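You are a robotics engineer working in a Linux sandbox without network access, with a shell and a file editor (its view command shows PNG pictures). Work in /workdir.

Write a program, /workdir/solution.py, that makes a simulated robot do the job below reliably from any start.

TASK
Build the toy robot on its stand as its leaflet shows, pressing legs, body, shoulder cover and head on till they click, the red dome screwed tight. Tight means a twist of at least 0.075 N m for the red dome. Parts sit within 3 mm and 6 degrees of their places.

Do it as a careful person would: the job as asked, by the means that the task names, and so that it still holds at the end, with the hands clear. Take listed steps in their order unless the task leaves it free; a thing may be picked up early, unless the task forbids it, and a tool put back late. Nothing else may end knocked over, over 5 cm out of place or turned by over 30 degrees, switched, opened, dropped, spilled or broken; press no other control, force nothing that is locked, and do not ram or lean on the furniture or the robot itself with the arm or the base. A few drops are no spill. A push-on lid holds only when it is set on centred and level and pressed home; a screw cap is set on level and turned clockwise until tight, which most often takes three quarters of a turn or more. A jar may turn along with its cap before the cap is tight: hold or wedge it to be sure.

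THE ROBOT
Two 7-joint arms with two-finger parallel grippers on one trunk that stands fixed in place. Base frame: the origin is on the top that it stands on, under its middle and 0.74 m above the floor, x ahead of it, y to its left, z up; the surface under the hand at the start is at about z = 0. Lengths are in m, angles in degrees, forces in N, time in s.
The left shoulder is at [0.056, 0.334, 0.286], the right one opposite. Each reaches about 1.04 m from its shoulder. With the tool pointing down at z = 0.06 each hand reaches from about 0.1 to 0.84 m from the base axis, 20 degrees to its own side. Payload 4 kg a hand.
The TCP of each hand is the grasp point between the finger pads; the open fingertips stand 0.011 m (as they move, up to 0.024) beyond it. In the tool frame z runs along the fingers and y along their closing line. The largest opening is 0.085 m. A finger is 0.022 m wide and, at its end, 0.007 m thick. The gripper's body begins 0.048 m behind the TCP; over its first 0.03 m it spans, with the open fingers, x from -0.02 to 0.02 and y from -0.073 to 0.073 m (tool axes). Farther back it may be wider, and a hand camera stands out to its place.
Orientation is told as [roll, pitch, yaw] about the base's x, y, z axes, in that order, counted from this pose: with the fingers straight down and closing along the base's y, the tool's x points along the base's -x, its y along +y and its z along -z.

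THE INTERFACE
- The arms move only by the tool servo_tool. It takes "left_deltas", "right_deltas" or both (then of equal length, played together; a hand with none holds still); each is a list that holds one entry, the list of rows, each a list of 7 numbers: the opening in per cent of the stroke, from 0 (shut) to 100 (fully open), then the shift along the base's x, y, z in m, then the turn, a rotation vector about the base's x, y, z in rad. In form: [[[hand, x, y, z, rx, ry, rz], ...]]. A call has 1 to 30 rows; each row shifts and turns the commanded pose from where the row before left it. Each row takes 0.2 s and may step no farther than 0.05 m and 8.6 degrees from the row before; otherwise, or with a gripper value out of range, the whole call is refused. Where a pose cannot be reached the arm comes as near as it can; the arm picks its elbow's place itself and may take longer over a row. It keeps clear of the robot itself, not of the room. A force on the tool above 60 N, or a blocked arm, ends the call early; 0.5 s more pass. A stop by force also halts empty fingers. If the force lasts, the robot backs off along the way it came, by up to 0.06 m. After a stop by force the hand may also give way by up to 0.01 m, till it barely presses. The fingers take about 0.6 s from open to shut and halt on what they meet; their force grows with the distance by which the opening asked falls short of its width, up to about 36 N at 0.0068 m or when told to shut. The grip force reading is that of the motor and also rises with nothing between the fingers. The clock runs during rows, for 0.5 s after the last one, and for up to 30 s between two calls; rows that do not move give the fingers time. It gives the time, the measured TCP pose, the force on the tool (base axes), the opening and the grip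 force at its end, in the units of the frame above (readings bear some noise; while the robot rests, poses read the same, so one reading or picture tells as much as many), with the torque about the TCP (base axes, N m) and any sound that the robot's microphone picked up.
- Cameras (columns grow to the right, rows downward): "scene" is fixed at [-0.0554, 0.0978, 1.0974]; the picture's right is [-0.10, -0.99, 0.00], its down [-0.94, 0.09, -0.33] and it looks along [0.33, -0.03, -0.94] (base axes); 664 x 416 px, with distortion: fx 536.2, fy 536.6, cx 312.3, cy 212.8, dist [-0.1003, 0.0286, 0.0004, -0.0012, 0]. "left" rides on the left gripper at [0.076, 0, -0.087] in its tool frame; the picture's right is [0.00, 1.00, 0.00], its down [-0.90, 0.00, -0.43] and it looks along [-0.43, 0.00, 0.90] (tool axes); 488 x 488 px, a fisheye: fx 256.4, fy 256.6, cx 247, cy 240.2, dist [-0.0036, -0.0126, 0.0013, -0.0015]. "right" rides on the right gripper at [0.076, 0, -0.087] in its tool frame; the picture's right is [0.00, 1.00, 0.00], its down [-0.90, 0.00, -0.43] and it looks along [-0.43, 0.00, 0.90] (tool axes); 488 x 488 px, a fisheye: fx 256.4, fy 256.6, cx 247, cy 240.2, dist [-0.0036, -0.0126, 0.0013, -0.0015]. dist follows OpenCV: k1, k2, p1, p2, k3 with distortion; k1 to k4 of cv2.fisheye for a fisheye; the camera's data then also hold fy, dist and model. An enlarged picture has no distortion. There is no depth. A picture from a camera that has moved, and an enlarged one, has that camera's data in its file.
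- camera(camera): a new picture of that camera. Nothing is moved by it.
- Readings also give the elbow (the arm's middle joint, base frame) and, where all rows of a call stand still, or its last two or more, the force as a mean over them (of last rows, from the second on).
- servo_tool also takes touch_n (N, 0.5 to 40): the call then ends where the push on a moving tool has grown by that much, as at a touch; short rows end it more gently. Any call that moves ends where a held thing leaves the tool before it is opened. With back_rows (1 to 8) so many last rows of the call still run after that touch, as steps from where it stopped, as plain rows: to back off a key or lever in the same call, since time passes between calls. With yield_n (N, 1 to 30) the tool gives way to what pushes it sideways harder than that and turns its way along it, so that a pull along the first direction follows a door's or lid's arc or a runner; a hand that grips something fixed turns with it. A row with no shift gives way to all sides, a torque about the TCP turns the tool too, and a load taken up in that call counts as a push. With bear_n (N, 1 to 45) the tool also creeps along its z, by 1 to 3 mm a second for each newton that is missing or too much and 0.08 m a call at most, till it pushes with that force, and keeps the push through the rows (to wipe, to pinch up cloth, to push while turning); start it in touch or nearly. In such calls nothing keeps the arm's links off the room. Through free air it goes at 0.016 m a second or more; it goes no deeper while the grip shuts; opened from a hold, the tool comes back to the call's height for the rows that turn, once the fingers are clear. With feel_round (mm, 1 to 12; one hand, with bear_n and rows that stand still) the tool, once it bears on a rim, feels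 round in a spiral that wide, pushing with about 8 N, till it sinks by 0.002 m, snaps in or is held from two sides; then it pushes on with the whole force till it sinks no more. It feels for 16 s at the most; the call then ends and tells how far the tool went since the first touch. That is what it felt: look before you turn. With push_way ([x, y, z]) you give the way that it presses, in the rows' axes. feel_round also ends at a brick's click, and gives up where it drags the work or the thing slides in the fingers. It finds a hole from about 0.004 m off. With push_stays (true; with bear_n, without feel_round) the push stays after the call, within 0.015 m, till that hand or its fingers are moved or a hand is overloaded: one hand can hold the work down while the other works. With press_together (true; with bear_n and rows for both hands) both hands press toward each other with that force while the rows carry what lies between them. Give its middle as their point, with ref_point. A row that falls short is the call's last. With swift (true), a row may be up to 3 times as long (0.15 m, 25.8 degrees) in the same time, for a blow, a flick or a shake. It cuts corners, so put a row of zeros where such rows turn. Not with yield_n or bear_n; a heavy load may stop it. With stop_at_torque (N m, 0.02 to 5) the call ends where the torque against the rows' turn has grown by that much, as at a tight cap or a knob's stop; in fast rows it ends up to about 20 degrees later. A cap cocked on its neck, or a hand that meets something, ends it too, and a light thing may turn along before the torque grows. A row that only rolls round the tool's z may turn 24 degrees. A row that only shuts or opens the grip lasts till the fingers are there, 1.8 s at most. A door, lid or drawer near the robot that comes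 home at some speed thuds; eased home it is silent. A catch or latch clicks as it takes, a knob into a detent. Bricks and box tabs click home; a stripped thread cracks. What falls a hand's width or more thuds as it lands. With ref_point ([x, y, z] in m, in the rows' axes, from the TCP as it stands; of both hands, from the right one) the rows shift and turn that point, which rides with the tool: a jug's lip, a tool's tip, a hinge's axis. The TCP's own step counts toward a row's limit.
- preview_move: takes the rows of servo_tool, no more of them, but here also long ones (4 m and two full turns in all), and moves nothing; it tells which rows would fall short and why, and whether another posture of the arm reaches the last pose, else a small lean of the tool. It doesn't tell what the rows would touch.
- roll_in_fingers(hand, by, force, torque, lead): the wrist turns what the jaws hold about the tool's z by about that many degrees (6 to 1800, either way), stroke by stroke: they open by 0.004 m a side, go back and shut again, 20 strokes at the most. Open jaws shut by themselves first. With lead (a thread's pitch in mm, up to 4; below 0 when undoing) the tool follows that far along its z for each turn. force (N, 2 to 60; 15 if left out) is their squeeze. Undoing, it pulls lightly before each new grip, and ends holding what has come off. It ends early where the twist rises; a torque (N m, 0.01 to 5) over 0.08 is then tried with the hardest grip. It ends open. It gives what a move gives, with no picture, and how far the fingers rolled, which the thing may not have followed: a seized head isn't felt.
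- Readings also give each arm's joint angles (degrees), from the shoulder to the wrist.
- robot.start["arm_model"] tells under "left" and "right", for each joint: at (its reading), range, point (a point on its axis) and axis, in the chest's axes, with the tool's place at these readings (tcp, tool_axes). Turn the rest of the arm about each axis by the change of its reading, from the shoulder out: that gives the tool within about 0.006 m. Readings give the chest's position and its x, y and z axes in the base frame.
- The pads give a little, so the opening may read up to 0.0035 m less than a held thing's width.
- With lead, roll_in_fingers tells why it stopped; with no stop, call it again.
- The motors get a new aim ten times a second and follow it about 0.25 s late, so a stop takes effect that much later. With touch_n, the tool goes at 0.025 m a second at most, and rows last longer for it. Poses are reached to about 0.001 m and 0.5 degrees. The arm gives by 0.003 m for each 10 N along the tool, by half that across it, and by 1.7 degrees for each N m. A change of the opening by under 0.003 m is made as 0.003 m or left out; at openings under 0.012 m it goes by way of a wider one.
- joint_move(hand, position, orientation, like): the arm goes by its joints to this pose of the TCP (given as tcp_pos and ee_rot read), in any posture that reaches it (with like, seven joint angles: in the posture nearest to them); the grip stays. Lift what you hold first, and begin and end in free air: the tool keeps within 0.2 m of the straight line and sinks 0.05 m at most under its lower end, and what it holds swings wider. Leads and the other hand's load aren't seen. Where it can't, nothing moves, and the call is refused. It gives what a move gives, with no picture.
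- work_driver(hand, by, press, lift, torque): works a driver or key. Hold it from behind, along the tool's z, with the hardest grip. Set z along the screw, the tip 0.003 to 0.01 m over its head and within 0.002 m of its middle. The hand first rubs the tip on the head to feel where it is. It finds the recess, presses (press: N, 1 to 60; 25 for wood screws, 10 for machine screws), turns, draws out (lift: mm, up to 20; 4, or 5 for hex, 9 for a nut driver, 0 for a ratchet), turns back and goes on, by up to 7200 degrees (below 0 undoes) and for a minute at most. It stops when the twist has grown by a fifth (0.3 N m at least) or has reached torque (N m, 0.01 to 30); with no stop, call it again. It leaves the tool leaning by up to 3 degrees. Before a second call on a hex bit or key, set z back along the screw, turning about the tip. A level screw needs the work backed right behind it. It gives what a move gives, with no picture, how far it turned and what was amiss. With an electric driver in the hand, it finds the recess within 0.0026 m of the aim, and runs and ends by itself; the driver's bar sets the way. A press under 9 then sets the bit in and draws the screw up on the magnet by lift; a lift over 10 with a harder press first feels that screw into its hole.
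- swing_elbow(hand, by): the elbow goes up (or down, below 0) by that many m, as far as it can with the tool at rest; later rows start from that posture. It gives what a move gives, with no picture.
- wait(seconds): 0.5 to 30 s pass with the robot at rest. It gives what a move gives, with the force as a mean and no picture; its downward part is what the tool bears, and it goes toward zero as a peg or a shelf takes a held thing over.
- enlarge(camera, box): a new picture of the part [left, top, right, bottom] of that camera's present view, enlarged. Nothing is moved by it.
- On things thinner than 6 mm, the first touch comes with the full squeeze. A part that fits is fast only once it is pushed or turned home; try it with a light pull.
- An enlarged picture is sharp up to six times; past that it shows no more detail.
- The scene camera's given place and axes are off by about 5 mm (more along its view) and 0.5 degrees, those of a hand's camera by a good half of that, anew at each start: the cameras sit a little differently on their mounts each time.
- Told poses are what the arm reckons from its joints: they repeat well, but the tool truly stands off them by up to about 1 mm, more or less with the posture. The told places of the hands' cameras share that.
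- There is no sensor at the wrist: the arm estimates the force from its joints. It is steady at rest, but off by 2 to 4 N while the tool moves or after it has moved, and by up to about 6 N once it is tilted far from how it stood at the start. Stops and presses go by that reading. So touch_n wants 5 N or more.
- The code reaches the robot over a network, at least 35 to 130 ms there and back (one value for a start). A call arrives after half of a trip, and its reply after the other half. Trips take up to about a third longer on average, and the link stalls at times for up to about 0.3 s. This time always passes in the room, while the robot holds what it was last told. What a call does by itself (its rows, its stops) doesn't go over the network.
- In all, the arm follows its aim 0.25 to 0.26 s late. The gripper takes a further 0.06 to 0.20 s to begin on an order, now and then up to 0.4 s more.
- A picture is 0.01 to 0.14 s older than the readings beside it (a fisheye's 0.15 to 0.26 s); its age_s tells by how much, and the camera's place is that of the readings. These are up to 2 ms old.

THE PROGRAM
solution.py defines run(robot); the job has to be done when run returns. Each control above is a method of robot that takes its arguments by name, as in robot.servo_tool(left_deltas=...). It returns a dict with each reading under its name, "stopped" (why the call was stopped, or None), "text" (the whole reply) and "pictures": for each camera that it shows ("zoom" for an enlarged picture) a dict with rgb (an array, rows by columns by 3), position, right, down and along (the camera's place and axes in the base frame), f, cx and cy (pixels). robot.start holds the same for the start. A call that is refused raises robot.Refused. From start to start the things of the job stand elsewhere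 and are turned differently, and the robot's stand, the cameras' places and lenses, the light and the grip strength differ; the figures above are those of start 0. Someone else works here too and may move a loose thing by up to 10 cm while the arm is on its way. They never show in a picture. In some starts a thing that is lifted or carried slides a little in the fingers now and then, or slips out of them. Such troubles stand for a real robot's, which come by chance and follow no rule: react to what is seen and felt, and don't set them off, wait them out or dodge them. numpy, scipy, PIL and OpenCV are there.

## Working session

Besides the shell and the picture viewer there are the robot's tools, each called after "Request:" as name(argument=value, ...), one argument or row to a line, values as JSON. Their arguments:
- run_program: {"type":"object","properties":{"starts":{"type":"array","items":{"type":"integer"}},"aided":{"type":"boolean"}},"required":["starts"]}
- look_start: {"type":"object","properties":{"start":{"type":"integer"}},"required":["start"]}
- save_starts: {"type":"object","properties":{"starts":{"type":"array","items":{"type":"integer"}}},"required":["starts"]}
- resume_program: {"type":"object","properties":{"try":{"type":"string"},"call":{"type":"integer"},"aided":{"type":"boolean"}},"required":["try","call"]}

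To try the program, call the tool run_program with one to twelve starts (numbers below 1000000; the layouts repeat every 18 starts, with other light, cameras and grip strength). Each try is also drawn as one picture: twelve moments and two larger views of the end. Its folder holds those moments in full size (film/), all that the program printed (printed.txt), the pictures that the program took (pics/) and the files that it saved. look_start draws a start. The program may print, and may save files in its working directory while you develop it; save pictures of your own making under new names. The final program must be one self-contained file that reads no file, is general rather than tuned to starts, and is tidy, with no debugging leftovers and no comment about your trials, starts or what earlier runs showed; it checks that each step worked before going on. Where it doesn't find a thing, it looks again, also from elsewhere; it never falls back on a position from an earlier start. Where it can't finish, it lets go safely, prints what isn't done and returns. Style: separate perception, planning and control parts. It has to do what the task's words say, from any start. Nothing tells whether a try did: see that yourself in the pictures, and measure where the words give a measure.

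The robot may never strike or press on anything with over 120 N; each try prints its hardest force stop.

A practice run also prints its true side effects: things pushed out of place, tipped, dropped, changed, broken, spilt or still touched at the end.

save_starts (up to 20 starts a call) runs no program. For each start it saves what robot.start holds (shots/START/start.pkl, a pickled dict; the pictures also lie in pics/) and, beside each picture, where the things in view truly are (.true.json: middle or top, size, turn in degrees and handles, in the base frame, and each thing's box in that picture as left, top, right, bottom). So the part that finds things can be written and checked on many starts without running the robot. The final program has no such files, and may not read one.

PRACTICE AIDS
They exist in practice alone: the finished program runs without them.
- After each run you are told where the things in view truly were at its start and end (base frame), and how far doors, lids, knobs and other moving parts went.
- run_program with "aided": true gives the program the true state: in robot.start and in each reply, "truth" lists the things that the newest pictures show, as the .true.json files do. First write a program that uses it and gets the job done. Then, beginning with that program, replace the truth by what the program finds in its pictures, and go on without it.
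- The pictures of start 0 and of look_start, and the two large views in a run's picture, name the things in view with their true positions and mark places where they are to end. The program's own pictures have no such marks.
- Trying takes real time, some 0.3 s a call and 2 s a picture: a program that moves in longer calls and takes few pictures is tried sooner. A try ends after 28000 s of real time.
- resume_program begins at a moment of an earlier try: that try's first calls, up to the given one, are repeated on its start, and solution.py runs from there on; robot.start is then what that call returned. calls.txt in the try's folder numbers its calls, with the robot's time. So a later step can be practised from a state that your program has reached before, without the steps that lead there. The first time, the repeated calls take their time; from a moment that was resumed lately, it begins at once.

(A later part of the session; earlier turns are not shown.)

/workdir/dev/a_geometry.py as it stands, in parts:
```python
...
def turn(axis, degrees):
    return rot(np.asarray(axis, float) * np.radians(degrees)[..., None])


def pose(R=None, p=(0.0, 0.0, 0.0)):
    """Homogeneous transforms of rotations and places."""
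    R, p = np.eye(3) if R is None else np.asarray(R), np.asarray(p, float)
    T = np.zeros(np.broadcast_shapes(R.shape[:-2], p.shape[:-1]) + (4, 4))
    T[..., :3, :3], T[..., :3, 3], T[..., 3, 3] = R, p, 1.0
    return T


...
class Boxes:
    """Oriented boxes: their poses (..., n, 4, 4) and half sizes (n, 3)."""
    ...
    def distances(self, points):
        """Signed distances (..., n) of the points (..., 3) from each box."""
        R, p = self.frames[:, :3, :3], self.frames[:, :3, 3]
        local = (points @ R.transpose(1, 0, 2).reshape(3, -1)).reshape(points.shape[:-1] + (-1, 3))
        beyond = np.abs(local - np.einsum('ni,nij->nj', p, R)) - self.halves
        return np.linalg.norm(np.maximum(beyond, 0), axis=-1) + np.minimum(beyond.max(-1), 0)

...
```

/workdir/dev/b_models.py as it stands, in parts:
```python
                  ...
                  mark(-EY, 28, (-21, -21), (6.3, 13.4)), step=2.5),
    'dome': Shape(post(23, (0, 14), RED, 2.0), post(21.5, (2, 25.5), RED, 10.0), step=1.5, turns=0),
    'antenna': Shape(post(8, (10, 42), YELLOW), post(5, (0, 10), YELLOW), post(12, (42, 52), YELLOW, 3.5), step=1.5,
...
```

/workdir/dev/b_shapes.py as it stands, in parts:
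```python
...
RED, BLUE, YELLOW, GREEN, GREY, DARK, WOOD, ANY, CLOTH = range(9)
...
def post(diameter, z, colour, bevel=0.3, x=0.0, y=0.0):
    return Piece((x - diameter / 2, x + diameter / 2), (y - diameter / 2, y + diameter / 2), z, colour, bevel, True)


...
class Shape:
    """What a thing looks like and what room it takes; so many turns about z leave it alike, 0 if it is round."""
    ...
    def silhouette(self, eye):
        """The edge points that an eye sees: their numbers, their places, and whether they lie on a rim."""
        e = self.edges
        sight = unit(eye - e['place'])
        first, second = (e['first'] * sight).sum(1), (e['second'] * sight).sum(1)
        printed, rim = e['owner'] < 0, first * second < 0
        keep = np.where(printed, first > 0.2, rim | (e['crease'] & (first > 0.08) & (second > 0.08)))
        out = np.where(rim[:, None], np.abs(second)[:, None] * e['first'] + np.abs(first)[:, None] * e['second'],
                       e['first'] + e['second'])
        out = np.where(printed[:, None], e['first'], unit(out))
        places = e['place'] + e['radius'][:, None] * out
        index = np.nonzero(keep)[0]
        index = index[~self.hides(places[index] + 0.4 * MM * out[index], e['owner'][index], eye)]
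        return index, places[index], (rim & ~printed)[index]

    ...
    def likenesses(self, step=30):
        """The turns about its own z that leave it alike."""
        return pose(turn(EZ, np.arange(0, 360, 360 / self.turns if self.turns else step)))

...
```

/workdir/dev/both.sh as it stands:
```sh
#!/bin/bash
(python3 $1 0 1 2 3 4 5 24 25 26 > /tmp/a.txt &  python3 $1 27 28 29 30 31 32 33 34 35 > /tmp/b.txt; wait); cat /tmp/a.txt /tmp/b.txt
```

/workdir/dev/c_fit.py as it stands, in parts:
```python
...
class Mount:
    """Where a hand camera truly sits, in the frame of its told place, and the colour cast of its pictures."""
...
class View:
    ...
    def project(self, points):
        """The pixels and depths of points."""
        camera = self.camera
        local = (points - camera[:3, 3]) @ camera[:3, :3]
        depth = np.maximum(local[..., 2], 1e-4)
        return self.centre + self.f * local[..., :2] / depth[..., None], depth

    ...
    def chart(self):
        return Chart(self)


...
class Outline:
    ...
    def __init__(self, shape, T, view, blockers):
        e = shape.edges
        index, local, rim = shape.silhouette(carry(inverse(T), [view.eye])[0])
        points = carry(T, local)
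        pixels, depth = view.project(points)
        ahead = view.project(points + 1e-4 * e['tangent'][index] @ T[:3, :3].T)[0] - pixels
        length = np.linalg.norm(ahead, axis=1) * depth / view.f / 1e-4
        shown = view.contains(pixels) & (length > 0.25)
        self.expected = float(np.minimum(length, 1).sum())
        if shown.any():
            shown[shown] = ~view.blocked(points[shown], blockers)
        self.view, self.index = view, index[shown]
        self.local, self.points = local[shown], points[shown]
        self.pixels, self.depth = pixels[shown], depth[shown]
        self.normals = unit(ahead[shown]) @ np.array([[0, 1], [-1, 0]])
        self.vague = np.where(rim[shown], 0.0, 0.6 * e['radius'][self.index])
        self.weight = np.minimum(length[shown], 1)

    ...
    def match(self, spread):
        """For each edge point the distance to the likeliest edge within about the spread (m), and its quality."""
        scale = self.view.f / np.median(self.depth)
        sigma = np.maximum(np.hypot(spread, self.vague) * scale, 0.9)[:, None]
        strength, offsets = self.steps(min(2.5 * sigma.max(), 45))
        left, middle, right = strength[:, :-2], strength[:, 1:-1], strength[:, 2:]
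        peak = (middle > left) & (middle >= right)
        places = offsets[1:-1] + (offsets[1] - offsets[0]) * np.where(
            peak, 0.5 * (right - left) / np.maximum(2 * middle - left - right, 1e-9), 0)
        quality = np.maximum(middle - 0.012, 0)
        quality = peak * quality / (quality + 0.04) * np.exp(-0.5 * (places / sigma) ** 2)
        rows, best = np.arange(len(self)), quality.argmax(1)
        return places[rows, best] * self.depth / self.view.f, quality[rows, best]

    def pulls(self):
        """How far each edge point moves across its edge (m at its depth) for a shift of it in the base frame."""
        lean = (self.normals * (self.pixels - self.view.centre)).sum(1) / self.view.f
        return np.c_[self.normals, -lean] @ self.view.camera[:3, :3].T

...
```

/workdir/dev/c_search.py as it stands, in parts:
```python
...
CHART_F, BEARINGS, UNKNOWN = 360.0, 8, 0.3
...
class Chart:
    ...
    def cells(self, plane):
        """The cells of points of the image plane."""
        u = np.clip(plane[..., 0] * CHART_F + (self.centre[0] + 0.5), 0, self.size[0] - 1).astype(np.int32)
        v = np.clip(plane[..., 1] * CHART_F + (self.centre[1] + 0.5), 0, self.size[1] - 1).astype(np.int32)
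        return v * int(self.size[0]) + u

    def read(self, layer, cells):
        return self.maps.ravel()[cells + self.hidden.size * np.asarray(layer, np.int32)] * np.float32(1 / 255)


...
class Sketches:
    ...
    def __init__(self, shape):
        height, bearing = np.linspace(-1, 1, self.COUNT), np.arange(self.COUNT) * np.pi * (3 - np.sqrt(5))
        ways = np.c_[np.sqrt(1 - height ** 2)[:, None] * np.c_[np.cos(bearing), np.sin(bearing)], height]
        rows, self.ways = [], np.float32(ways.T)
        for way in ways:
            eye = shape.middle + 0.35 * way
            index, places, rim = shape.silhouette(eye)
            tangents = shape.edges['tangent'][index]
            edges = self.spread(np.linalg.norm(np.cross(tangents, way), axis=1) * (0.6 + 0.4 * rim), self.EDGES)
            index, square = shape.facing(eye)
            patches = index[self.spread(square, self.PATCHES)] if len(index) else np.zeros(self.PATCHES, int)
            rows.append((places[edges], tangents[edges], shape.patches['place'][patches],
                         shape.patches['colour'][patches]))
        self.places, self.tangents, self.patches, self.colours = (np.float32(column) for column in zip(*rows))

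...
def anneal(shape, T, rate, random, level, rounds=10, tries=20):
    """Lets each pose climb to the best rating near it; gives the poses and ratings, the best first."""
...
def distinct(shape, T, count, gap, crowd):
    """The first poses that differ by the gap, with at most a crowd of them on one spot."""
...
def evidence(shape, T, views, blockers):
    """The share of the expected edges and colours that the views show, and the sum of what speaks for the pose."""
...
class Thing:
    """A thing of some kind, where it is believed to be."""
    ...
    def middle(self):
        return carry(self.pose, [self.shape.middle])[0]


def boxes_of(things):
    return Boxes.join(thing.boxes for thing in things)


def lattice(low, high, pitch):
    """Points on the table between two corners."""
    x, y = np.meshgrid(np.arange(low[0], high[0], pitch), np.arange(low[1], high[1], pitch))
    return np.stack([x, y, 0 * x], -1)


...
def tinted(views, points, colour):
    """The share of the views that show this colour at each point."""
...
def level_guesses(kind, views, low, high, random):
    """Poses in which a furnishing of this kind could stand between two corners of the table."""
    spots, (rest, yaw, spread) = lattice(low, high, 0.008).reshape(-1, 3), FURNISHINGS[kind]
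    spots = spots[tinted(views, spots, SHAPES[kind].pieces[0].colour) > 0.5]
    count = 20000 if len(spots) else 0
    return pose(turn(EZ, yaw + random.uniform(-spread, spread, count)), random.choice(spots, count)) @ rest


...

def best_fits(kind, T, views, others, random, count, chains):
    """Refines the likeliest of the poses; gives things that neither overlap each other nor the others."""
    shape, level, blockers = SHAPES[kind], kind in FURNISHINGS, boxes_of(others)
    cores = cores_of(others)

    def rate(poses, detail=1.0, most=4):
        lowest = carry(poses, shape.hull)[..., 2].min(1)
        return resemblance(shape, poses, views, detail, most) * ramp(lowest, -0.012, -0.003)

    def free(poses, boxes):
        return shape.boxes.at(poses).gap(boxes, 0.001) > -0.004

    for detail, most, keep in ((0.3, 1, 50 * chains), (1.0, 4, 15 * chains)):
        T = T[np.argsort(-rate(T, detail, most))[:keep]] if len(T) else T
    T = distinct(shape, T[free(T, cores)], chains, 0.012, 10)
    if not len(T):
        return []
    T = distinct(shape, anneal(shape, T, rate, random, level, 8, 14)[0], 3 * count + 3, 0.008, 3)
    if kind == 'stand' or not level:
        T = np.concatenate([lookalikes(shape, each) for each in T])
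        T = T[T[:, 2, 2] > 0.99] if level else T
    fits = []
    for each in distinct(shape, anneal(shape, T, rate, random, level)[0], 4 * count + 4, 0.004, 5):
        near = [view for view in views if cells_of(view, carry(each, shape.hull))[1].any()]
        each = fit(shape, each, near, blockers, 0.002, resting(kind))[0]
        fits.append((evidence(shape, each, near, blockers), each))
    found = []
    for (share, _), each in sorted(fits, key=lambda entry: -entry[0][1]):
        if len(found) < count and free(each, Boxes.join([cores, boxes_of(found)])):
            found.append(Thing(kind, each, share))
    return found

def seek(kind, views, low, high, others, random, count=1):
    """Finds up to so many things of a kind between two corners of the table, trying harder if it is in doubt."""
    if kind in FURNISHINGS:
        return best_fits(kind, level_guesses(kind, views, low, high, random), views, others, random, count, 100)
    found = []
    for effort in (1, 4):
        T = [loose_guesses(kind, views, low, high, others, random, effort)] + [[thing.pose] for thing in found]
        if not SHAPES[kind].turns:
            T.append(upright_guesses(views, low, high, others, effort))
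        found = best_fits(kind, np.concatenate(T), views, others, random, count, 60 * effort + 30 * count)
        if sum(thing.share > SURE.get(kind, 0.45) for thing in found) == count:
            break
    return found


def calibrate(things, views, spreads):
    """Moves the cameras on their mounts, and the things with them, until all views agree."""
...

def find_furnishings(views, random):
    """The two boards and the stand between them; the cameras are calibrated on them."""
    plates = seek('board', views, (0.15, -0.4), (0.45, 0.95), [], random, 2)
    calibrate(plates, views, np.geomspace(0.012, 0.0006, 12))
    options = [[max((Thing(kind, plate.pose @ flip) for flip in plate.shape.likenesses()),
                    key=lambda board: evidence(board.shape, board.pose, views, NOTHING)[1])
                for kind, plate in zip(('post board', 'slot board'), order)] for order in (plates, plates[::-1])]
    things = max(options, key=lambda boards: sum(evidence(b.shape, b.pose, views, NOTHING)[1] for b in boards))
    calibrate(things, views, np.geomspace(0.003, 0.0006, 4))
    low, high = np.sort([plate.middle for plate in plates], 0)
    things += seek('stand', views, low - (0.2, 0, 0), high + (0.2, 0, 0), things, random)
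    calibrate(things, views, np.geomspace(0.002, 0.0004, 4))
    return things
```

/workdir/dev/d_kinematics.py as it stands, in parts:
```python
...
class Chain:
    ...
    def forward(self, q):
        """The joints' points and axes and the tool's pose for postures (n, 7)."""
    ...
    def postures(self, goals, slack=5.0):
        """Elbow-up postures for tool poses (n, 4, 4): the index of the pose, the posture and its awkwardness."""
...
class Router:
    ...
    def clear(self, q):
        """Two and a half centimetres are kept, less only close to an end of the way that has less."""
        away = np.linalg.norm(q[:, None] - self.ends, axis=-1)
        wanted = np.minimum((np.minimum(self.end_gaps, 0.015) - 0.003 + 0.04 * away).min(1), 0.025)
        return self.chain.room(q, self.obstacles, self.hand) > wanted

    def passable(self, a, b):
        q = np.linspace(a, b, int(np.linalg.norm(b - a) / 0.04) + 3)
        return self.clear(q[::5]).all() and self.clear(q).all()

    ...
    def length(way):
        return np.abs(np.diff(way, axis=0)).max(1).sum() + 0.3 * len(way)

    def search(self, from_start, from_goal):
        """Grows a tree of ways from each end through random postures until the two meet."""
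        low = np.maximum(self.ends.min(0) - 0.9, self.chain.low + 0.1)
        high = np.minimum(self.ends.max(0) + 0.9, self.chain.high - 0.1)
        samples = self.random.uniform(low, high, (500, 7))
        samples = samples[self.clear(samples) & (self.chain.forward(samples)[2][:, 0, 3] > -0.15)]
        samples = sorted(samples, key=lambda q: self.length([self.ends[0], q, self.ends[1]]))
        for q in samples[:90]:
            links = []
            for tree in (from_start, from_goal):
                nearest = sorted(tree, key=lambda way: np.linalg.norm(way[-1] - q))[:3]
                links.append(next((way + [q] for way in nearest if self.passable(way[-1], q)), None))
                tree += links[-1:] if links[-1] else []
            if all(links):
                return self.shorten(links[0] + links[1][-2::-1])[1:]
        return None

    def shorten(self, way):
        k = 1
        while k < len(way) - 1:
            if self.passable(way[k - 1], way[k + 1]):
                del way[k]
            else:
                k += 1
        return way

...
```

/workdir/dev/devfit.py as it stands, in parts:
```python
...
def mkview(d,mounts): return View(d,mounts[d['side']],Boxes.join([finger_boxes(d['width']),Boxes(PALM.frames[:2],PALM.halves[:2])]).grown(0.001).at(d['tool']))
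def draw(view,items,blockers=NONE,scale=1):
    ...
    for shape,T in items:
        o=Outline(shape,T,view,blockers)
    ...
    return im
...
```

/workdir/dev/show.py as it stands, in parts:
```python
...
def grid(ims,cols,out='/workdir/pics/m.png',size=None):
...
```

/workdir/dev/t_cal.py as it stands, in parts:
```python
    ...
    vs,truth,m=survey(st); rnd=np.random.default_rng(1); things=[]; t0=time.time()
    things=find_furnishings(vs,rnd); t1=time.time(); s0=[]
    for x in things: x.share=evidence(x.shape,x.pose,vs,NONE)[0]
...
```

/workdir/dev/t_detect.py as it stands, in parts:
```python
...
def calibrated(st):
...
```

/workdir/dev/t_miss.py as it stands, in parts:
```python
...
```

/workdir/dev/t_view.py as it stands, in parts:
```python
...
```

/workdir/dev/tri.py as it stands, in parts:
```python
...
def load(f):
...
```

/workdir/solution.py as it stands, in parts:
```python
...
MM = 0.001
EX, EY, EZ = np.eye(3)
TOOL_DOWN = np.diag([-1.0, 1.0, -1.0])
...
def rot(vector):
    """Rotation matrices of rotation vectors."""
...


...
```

View /workdir/pics/m.png

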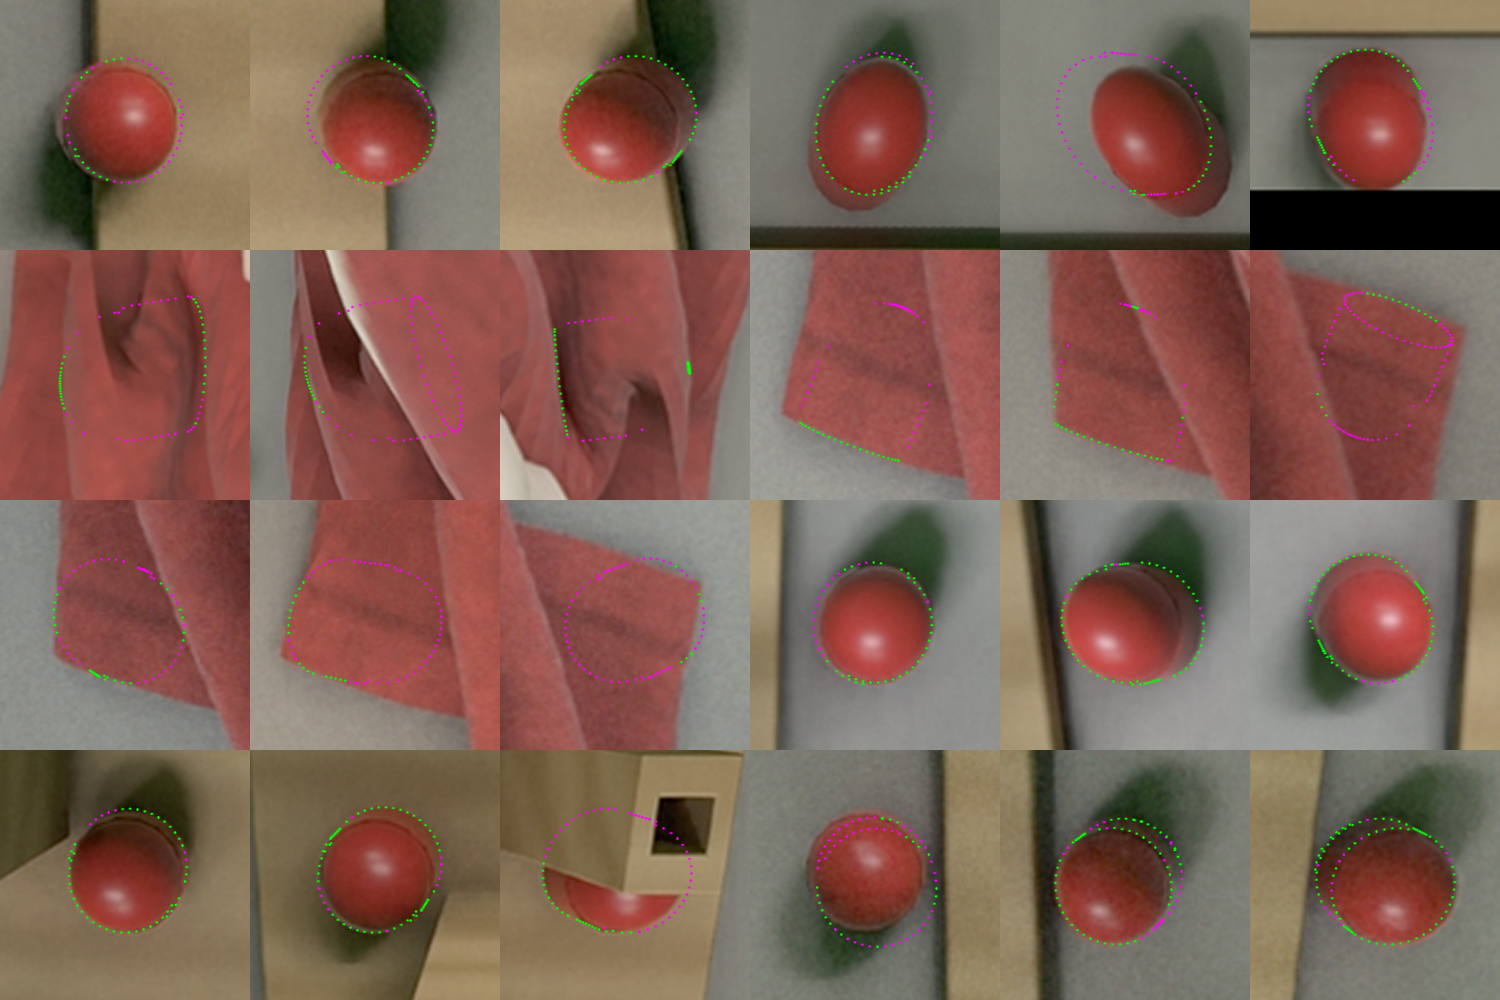

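```bash
cd /workdir/dev; cat > /tmp/v8.py <<'E'
exec(open('/workdir/dev/t_view.py').read())
from scipy.optimize import least_squares
o=pickle.load(open('/workdir/runs/006_start0/out.pkl','rb'))
m={'left':Mount(),'right':Mount()}
vs=[mkview(x,m) for x in o if x['name']=='dome']
cs=[]
for v in vs:
    r,g,b=np.moveaxis(cv2.GaussianBlur(v.rgb.astype(np.float32),(0,0),1),-1,0); mask=((r-g)/(r+10)>0.33).astype(np.uint8)
    c=max(cv2.findContours(mask,0,1)[0],key=cv2.contourArea); c=cv2.convexHull(c)[:,0].astype(float); cs.append(c)
def model(p):
    rs,hs,rd,zc,hd=p; a=np.linspace(0,2*np.pi,90); t=np.linspace(0,np.pi/2,30)
    prof=np.r_[[(rs,0),(rs,hs)],np.c_[rd*np.cos(t),zc+hd*np.sin(t)]]
    return np.array([(r*np.cos(x),r*np.sin(x),z) for r,z in prof for x in a])*MM
W=np.linspace(0,2*np.pi,48,endpoint=False); D=np.c_[np.cos(W),np.sin(W)]
def res(x):
    out=[]
    for k,(v,c) in enumerate(zip(vs,cs)):
        u=v.project(model(x[:5])+np.r_[x[5+2*k:7+2*k],9]*MM)[0]; out+=list((u@D.T).max(0)-(c@D.T).max(0)-0.3)
    return np.array(out)
r=least_squares(res,[11.5,12,10.5,12,13]+[270,-292]*3,loss='soft_l1'); print(r.x,np.abs(r.fun).mean(),[ (v.f,v.eye) for v in vs])
E
python3 /tmp/v8.py
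```

```text
[  10.87   11.     10.24   13.94   10.43  269.01 -294.49  272.09 -293.65  271.56 -290.48] 0.8874071110112373 [(1666.6, array([ 0.26, -0.48,  0.14])), (1666.6, array([ 0.46, -0.28,  0.15])), (1666.6, array([ 0.27, -0.09,  0.15]))]
```

```bash
cd /workdir/dev; python3 - <<'E'
s=open('b_models.py').read()
s=s.replace("Shape(post(23, (0, 14), RED, 2.0), post(21.5, (2, 25.5), RED, 10.0), step=1.5, turns=0)","Shape(post(22, (0, 12.5), RED, 2.0), post(20.6, (2, 24.4), RED, 10.0), step=1.5, turns=0)")
open('b_models.py','w').write(s)
E
cat > /tmp/v9.py <<'E'
exec(open('/workdir/dev/t_view.py').read())
vs,truth,m,things=calibrated(0)
grid([draw(vs[k],[(t.shape,t.pose) for t in things]) for k in (1,4)],2)
E
python3 /tmp/v9.py
```

```text
(no output)
```

View /workdir/pics/m.png

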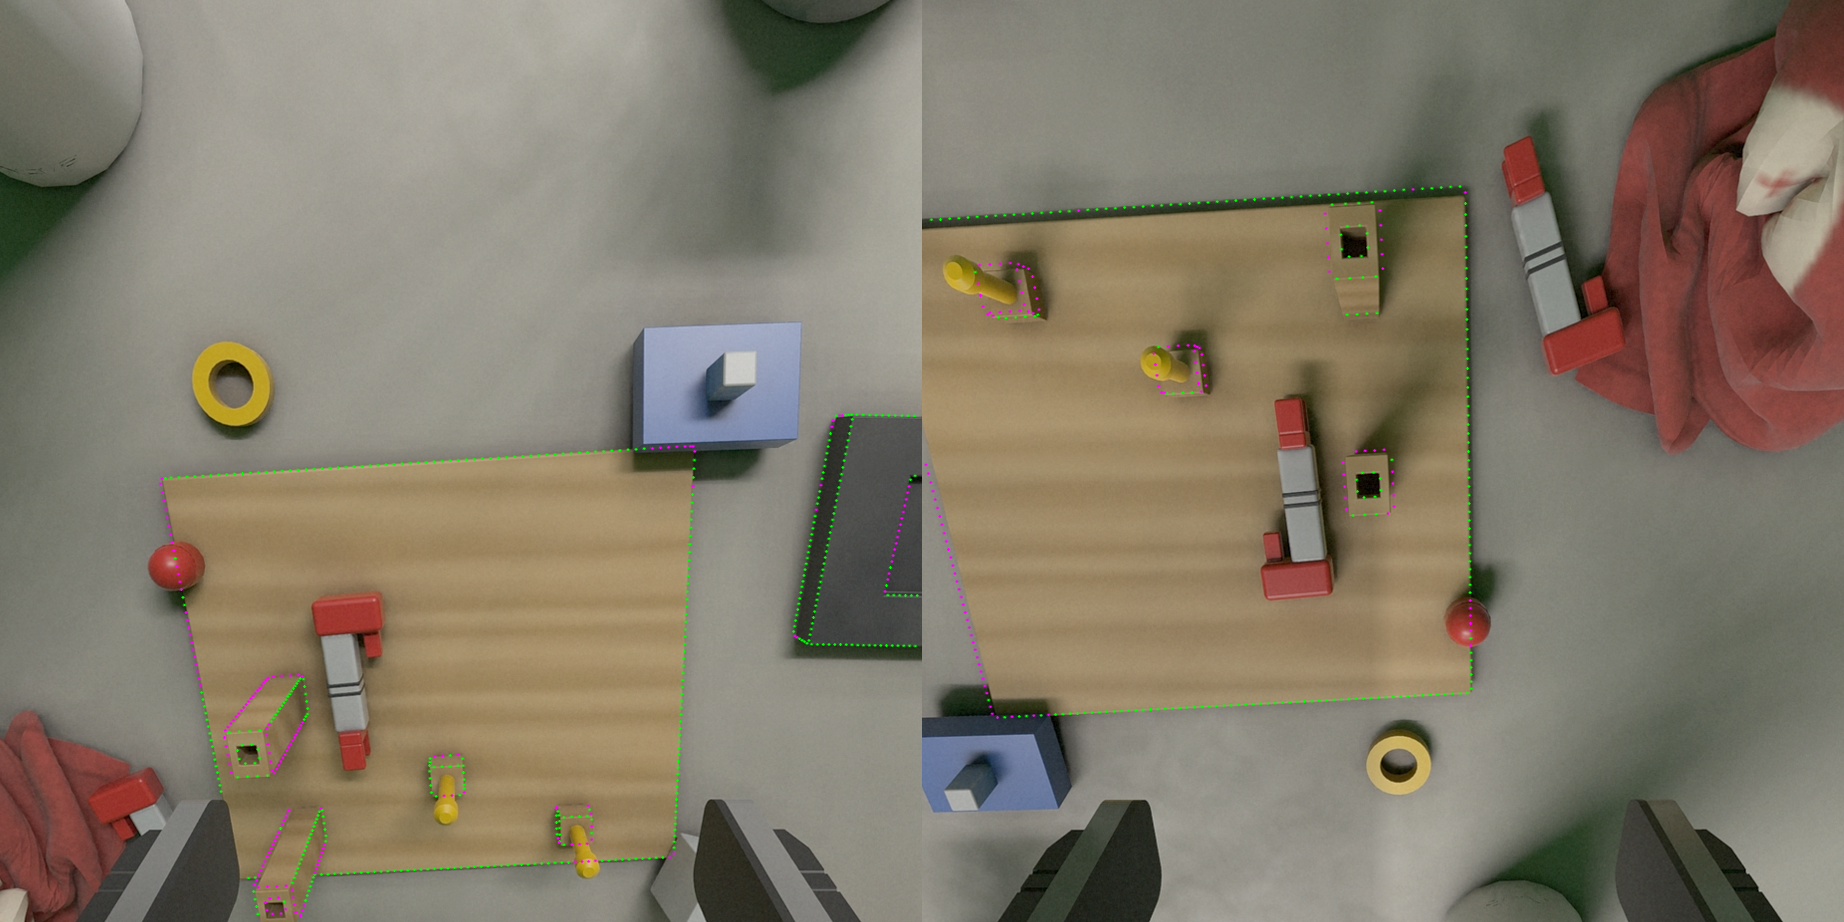

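```bash
cd /workdir/dev; python3 - <<'E'
s=open('b_shapes.py').read()
s=s.replace('''their numbers, their places, and whether they lie on a rim."""''','''their numbers, their places, and the way out where they lie on a rim."""''')
s=s.replace("return index, places[index], (rim & ~printed)[index]","return index, places[index], (out * (rim & ~printed)[:, None])[index]")
open('b_shapes.py','w').write(s)
s=open('c_fit.py').read()
s=s.replace("index, local, rim = shape.silhouette","index, local, out = shape.silhouette")
s=s.replace("""        self.expected = float(np.minimum(length, 1).sum())
""","")
s=s.replace("""        self.vague = np.where(rim[shown], 0.0, 0.6 * e['radius'][self.index])
""","""        self.outward = np.sign((out[shown] @ T[:3, :3].T * self.pulls()).sum(1))
        self.vague = np.where(self.outward, 0.0, 0.6 * e['radius'][self.index])
        self.colours = e['colour'][self.index]
""")
s=s.replace("""        rows, best = np.arange(len(self)), quality.argmax(1)
""","""        if spread > 0.0008:
            quality *= 0.3 + 0.7 * self.coloured(places - (0.0015 * scale * self.outward)[:, None])
        rows, best = np.arange(len(self)), quality.argmax(1)
""")
s=s.replace('''    def pulls(self):''','''    def coloured(self, offsets):
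        """How well the picture has the edge's own colour so many pixels across it; this tells it from a shadow's."""
        view, pixels = self.view, self.pixels[:, None] + offsets[..., None] * self.normals[:, None]
        return view.chart.read(BEARINGS + self.colours[:, None], view.chart.cells((pixels - view.centre) / view.f))

    def pulls(self):''')
open('c_fit.py','w').write(s)
s=open('c_search.py').read()
s=s.replace("index, places, rim = shape.silhouette(eye)","index, places, out = shape.silhouette(eye)").replace("(0.6 + 0.4 * rim)","(0.6 + 0.4 * out.any(1))")
s=s.replace("""def best_fits(kind, T, views, others, random, count, chains):
    \"\"\"Refines the likeliest of the poses; gives things that neither overlap each other nor the others.\"\"\"""","""def best_fits(kind, T, views, others, random, count, chains, rivals=()):
    \"\"\"Refines the likeliest of the poses; gives the best of them and of the rivals that overlap nothing else.\"\"\"""")
s=s.replace("""    if not len(T):
        return []
    T = distinct(shape, anneal(""","""    if not len(T):
        return list(rivals)
    T = distinct(shape, anneal(""")
s=s.replace("""    for each in distinct(shape, anneal(shape, T, rate, random, level)[0], 4 * count + 4, 0.004, 5):
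""","""    T = distinct(shape, anneal(shape, T, rate, random, level)[0], 4 * count + 4, 0.004, 5)
    for each in [*T, *(rival.pose for rival in rivals)]:
""")
s=s.replace(" + [[thing.pose] for thing in found]","").replace("60 * effort + 30 * count)","60 * effort + 30 * count, found)")
open('c_search.py','w').write(s)
E
./both.sh t_cal.py | cut -c1-190; ./both.sh t_detect.py; python3 t_miss.py
```

```text
0 5s 0s pos:51 slo:55 sta:67!!(d0 t0 y180) [ 336.7 -162.    -0.     3.1] [325.2 345.8  -0.   -0.1] [258.7 104.4   0.   88.6] 
     [ 3.15 -2.01 -1.71  0.1   0.21 -0.19] [-0.97 -1.4  -8.35 -0.61  0.02  0.1 ] [0.85 0.23 0.43 0.07 0.06 0.04]
1 4s 0s pos:46 slo:18 sta:13!!(d246 t0 y-150) [324.4 305.8   0.    0.2] [323.2 764.4   0.    0.2] [495.6 365.4   0.   90.1] 
     [ 2.36 -1.85  1.06  0.11  0.08 -0.28] [ 0.28 -0.62  3.35  0.14  0.44 -0.35] [0.59 0.16 0.34 0.02 0.06 0.03]
2 4s 0s pos:44 slo:52 sta:61 [324.9 304.1   0.    0.1] [324.5 795.2  -0.    0.1] [324.9 539.6   0.  -99.5] 
     [ 1.8   3.12 -5.28  0.05  0.08  0.04] [-3.26 -2.13  3.6  -0.18  0.4   0.23] [0.36 0.32 0.4  0.03 0.05 0.03]
3 4s 0s pos:42 slo:55 sta:61 [325.7 305.    0.    0. ] [325.5 795.9  -0.    0. ] [231.  547.    0.  -18.6] 
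     [ 1.9  -1.35 -2.18  0.05 -0.18 -0.11] [-0.29 -2.67 -0.86 -0.5   0.04  0.09] [0.53 0.17 0.48 0.02 0.06 0.07]
4 5s 0s pos:51 slo:46 sta:64 [ 324.5 -194.9   -0.     0.1] [323.8 295.6  -0.    0. ] [ 252.4   53.7    0.  -106.5] 
     [ 1.11  3.28 -5.39 -0.15 -0.04  0.18] [ 4.38 -2.02  2.77 -0.2   0.02 -0.17] [0.95 0.3  0.53 0.05 0.08 0.08]
5 4s 0s pos:44 slo:54 sta:61 [325.4 304.3  -0.    0.1] [324.9 795.   -0.    0. ] [220.9 545.7   0.   49.9] 
     [-1.56  2.88 -2.64  0.06  0.01 -0.14] [-1.59 -0.15 -0.83 -0.14  0.48  0.38] [0.48 0.23 0.75 0.04 0.06 0.05]
24 5s 0s pos:42 slo:43 sta:61 [ 274.2 -145.6    0.     0.1] [261.  344.8   0.    0.7] [212.3 103.9   0.  158.1] 
     [-0.02  0.55  1.29  0.19  0.29  0.08] [-1.74  0.48  6.21  0.01 -0.13 -0.03] [1.2  0.28 0.41 0.05 0.11 0.07]
25 5s 0s pos:40 slo:52 sta:61 [274.7 255.5  -0.    0. ] [274.6 746.2  -0.   -0. ] [234.4 500.8   0.  -90. ] 
     [ 1.76  0.3  -2.04 -0.07  0.02  0.04] [-3.23 -1.45  1.54 -0.16  0.41 -0.31] [0.81 0.29 0.31 0.03 0.08 0.04]
26 4s 0s pos:45 slo:16 sta:58 [276.1 254.8   0.    1.5] [273.9 714.7   0.    0. ] [285.6 490.6   0.   11.3] 
     [ 1.35 -1.06 -0.28  0.01 -0.23 -0.18] [-1.24 -0.28 -0.27 -0.31  0.36 -0.3 ] [0.87 0.22 0.2  0.03 0.07 0.04]
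27 5s 0s pos:41 slo:53 sta:66 [ 325.4 -194.4    0.    -0. ] [325.2 296.6  -0.    0. ] [271.2  67.2   0.  -84. ] 
     [ 3.1   4.55 -0.38  0.08 -0.21  0.23] [-2.46 -0.03 -2.83 -0.27  0.21  0.06] [0.52 0.38 0.51 0.03 0.07 0.03]
28 5s 0s pos:48 slo:49 sta:66 [ 328.9 -197.5   -0.     0.4] [322.3 284.8   0.   -3.5] [292.3  40.3   0.  -95.8] 
     [-0.73 -1.58  0.29  0.05 -0.13 -0.02] [ 0.41  2.35  0.16 -0.    0.26  0.13] [1.09 0.48 0.27 0.08 0.1  0.05]
29 4s 0s pos:41 slo:58 sta:59 [324.7 304.6  -0.    0.1] [324.2 795.5  -0.    0.1] [328.5 543.5   0.   11.6] 
     [ 2.37  5.81 -0.05  0.14 -0.12  0.19] [-3.93 -1.53 -0.22 -0.15  0.55 -0.35] [0.79 0.25 0.35 0.03 0.08 0.05]
30 4s 0s pos:47 slo:58 sta:61 [324.  305.7  -0.    0.1] [322.8 797.    0.    0.1] [ 361.2  551.2    0.  -152.3] 
     [-0.11 -2.03 -4.9  -0.08 -0.1  -0.04] [-2.75 -3.45  0.67 -0.14 -0.02 -0.06] [0.67 0.35 0.36 0.03 0.1  0.06]
31 5s 0s pos:43 slo:53 sta:65!!(d1 t0 y180) [ 324.6 -194.7   -0.     0. ] [324.7 296.3  -0.   -0. ] [284.7  50.8   0.   90. ] 
     [ 0.17 -1.2   0.69 -0.07  0.31  0.28] [ 3.14  0.05 -0.32 -0.14 -0.05  0.06] [0.67 0.35 0.52 0.05 0.07 0.03]
32 5s 0s pos:47 slo:47 sta:61 [ 274.8 -245.8    0.    -0. ] [271.3 225.8  -0.    0.7] [228.3 -10.6   0.  -23.8] 
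     [ 1.28  0.22 -0.54  0.13 -0.06 -0.27] [-3.88 -0.11  1.33  0.04 -0.14 -0.26] [0.74 0.28 0.44 0.04 0.13 0.06]
33 4s 0s pos:42 slo:55 sta:65 [338.6 309.4  -0.    1.2] [324.2 803.    0.   -0.5] [226.6 537.1   0.   11.5] 
     [-0.75 -1.38 -9.82 -0.25 -0.07 -0.  ] [-2.69 -2.17  3.7  -0.07  0.02 -0.41] [0.88 0.65 0.54 0.11 0.13 0.09]
34 5s 0s pos:42 slo:56 sta:63 [288.  253.3   0.   -1. ] [275.9 745.2  -0.   -0. ] [299.5 516.5   0.  171.4] 
     [-2.49  0.8   3.29  0.26 -0.08  0.02] [ 1.02 -2.07 -0.57 -0.31  0.06  0.15] [0.73 0.38 0.34 0.05 0.1  0.04]
35 5s 0s pos:45 slo:50 sta:62 [ 274.9 -245.9    0.    -0. ] [275.4 244.7  -0.   -0.1] [225.9  20.5   0.   95.8] 
     [ 0.83  1.27 -1.72 -0.1  -0.3   0.21] [ 3.97  0.4  -2.69  0.11  0.24  0.4 ] [0.52 0.52 0.2  0.06 0.19 0.09]
0 15s bod:68 cov:70 hip:68 foo:60 foo:63 pan:68 col:59 ant:58 ant:57 hea:65 arm:66 arm:56 dom:58 bat:54 bat:61 leg:68 leg:65
1 22s bod:59 cov:64 hip:56 foo:59 foo:55 pan:61!!(d3 t-0 y-180) col:59 ant:54 ant:56 hea:65 arm:59 arm:23!!(d208 t53 y-180) dom:23 bat:51 bat:23!!(d135 t90 y0) leg:55 leg:42!!(d47 t60 y0)
2 14s bod:62 cov:65 hip:66 foo:62 foo:57 pan:61 col:71 ant:54 ant:51 hea:60 arm:59 arm:49 dom:61 bat:52 bat:52 leg:68 leg:58
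3 14s bod:26!!(d26 t-22 y0) cov:68 hip:64 foo:63 foo:66 pan:59!!(d1 t1 y180) col:65 ant:54 ant:53 hea:65 arm:61 arm:57 dom:59 bat:49 bat:63 leg:68 leg:67
4 13s bod:60 cov:71 hip:62 foo:64 foo:59 pan:52 col:73 ant:60 ant:57 hea:70 arm:65 arm:57 dom:63 bat:49 bat:48 leg:65 leg:65
5 13s bod:69 cov:68 hip:65 foo:64 foo:59 pan:61 col:71 ant:53 ant:50 hea:62 arm:56!!(d1 t0 y-180) arm:56 dom:57 bat:54 bat:53 leg:66 leg:70
24 14s bod:67 cov:69 hip:60 foo:54 foo:56 pan:64!!(d1 t-4 y-180) col:65 ant:56 ant:52 hea:66 arm:62 arm:61 dom:63 bat:48 bat:50 leg:64 leg:66
25 16s bod:72 cov:68 hip:69 foo:67 foo:67 pan:68 col:77 ant:56 ant:59 hea:50 arm:64 arm:63 dom:57 bat:55 bat:60 leg:74 leg:73
26 22s bod:50 cov:48 hip:46 foo:43 foo:45 pan:28!!(d255 t-13 y-161) col:68 ant:54 ant:56 hea:58 arm:61 arm:54 dom:53 bat:42 bat:42 leg:50 leg:48!!(d310 t-72 y0)
27 15s bod:69 cov:67 hip:66 foo:63 foo:64 pan:61 col:64 ant:57 ant:50 hea:62 arm:64 arm:61 dom:62 bat:56 bat:49 leg:71 leg:70
28 14s bod:61 cov:66 hip:63 foo:63 foo:63 pan:61 col:69 ant:59 ant:59 hea:67 arm:67 arm:63 dom:65 bat:55 bat:51 leg:62 leg:68
29 14s bod:63 cov:64!!(d0 t0 y-180) hip:66 foo:64 foo:62 pan:56 col:64 ant:57 ant:52 hea:65 arm:64 arm:59 dom:58 bat:55 bat:50 leg:67 leg:66
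30 13s bod:73 cov:65 hip:74 foo:66 foo:69 pan:69 col:69 ant:56 ant:56 hea:65 arm:63 arm:55 dom:56 bat:57 bat:64 leg:69 leg:69
31 13s bod:72 cov:68 hip:70 foo:66 foo:65 pan:63 col:66 ant:60 ant:58 hea:64 arm:67 arm:58 dom:68 bat:60 bat:60 leg:72 leg:73
32 13s bod:65 cov:71 hip:66 foo:63 foo:59 pan:63 col:72 ant:63 ant:54 hea:64 arm:65 arm:67 dom:55 bat:54 bat:54 leg:68 leg:72
33 13s bod:73 cov:66 hip:70 foo:68 foo:67 pan:64 col:48 ant:57 ant:56 hea:68 arm:63 arm:59 dom:64 bat:59 bat:57 leg:68 leg:60
34 13s bod:72 cov:71 hip:70 foo:63 foo:60 pan:59 col:52 ant:50 ant:57 hea:61 arm:67 arm:51 dom:58 bat:60 bat:61 leg:70 leg:69
35 13s bod:70 cov:67 hip:70 foo:64 foo:64 pan:58 col:74 ant:58 ant:57 hea:67 arm:62 arm:60 dom:59 bat:57 bat:54 leg:69 leg:64
```

```bash
cd /workdir/dev; python3 - <<'E'
s=open('c_search.py').read()
a=s.index("def find_furnishings")
s=s[:a]+'''def find_boards(views, random):
    """The two boards with their holders; the cameras are calibrated on them."""
    def weight(board):
        return evidence(board.shape, board.pose, views, NOTHING)[1]

    plates = seek('board', views, (0.15, -0.4), (0.45, 0.95), [], random, 2)
    calibrate(plates, views, np.geomspace(0.012, 0.0006, 12))
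    options = [[max((Thing(kind, plate.pose @ flip) for flip in plate.shape.likenesses()), key=weight)
                for kind, plate in zip(('post board', 'slot board'), order)] for order in (plates, plates[::-1])]
    boards = max(options, key=lambda option: sum(map(weight, option)))
    calibrate(boards, views, np.geomspace(0.003, 0.0005, 5))
    return [board for board in boards if evidence(board.shape, board.pose, views, NOTHING)[0] > 0.3]


def find_cloths(views, low, high, things):
    """Upright boxes round the room that the cloths may take, going by their outlines in the views."""
    pitch = 0.012
    spots = lattice(np.subtract(low, 0.15), np.add(high, 0.15), pitch).reshape(-1, 3)
    heights = np.zeros(len(spots))
    for z in np.arange(0.01, 0.075, 0.015):
        cloth = tinted(views, spots + z * EZ, CLOTH) > 0.6
        heights[cloth & (heights > z - 0.01) & (boxes_of(things).distances(spots + z * EZ).min(1) > 0.006)] = z + 0.01
    spots, heights = spots[heights > 0], heights[heights > 0]
    return Boxes(pose(p=spots + heights[:, None] * EZ / 2), np.c_[np.full((len(spots), 2), pitch / 2), heights / 2])
'''
s=s.replace("count = 20000 if len(spots) else 0","count = 60000 if len(spots) else 0")
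open('c_search.py','w').write(s)
s=open('t_cal.py').read()
s=s.replace("things=find_furnishings(vs,rnd);","""
    for n in range(3):
        things=find_boards(vs,rnd)
        if len(things)==2: break
        print('again')
    low,high=np.sort([t.middle for t in things],0); things+=seek('stand',vs,low-(.2,0,0),high+(.2,0,0),things,rnd); calibrate(things,vs,np.geomspace(0.002,0.0004,4))
   """)
open('t_cal.py','w').write(s)
s=open('d_kinematics.py').read()
a=s.index("    def search("); b=s.index("    def shorten")
s=s[:a]+'''    def waypoints(self, count=150):
        """Easy postures with the tool high over the table and pointing nearly down."""
        places = self.chain.forward(self.ends)[2][:, :3, 3]
        low, high = (0.15, places[:, 1].min() - 0.1, 0.2), (0.45, places[:, 1].max() + 0.1, 0.45)
        R = turn(EZ, self.random.uniform(0, 360, count)) @ rot(self.random.normal(size=(count, 3)) * 0.25) @ TOOL_DOWN
        _, q, awkward = self.chain.postures(pose(R, self.random.uniform(low, high, (count, 3))), 10.0)
        q = q[awkward < 0.6]
        return q[self.clear(q)]

    def search(self, from_start, from_goal):
        """Grows a tree of ways from each end through easy postures until the two meet."""
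        for q in sorted(self.waypoints(), key=lambda q: self.length([self.ends[0], q, self.ends[1]]))[:60]:
            links = []
            for tree in (from_start, from_goal):
                nearest = sorted(tree, key=lambda way: np.linalg.norm(way[-1] - q))[:3]
                links.append(next((way + [q] for way in nearest if self.passable(way[-1], q)), None))
                tree += links[-1:] if links[-1] else []
            if all(links):
                return self.shorten(links[0] + links[1][-2::-1])[1:]
        return None

'''+s[b:]
open('d_kinematics.py','w').write(s)
E
./both.sh t_cal.py | cut -c1-50 | grep -v '^     '
cat > /tmp/v10.py <<'E'
exec(open('/workdir/dev/t_view.py').read())
ims=[]
for st in (0,29):
    vs,truth,m,things=calibrated(st); things+=[Thing(*x) for x in pickle.load(open(f'/tmp/det{st}.pkl','rb'))[3:]]
    y=[x.middle[1] for x in things[:3]]; lo,hi=(0.02,min(y)-.24),(0.53,max(y)+.24)
    c=find_cloths(vs,lo,hi,things); print(len(c.halves),np.unique(c.halves[:,2]*2,return_counts=True))
    for v in sorted(vs,key=lambda v:-(v.chart.maps[-1]>127).mean())[:4]:
        im=gam(v.rgb)
        for p,h in zip(c.frames[:,:3,3],c.halves[:,2]):
            u=v.project(np.array([p-h*EZ]))[0][0]; cv2.circle(im,tuple(int(x) for x in u),4,(0,int(255*h/0.04),255),-1)
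        ims.append(im)
grid(ims,4,size=450)
E
python3 /tmp/v10.py
```

```text
0 5s 0s pos:51 slo:55 sta:67 [ 336.7 -162.    -0. 
1 4s 0s pos:46 slo:53 sta:61 [324.5 305.4  -0.    
2 4s 0s pos:44 slo:53 sta:61 [325.  304.1   0.    
3 4s 0s pos:42 slo:55 sta:61 [325.7 305.    0.    
4 4s 0s pos:51 slo:46 sta:64 [ 324.5 -194.9   -0. 
5 4s 0s pos:45 slo:54 sta:61 [325.3 304.2  -0.    
24 5s 0s pos:42 slo:43 sta:61 [ 274.2 -145.6    0.
25 4s 0s pos:40 slo:52 sta:61 [274.7 255.5  -0.   
26 5s 0s pos:45 slo:52 sta:62 [276.1 254.4   0.   
27 5s 0s pos:41 slo:53 sta:66!!(d1 t0 y-180) [ 325
28 5s 0s pos:48 slo:49 sta:66!!(d0 t0 y-180) [ 328
29 4s 0s pos:41 slo:58 sta:59 [324.6 304.6  -0.   
30 4s 0s pos:47 slo:58 sta:61 [324.  305.7  -0.   
31 4s 0s pos:43 slo:53 sta:65!!(d1 t0 y180) [ 324.
32 5s 0s pos:47 slo:47 sta:61 [ 274.8 -245.8    0.
33 4s 0s pos:42 slo:55 sta:65 [338.6 309.4  -0.   
34 4s 0s pos:42 slo:56 sta:63 [288.  253.3   0.   
35 4s 0s pos:45 slo:50 sta:62 [ 274.9 -245.9    0.
0 (array([], dtype=float64), array([], dtype=int64))
0 (array([], dtype=float64), array([], dtype=int64))
```

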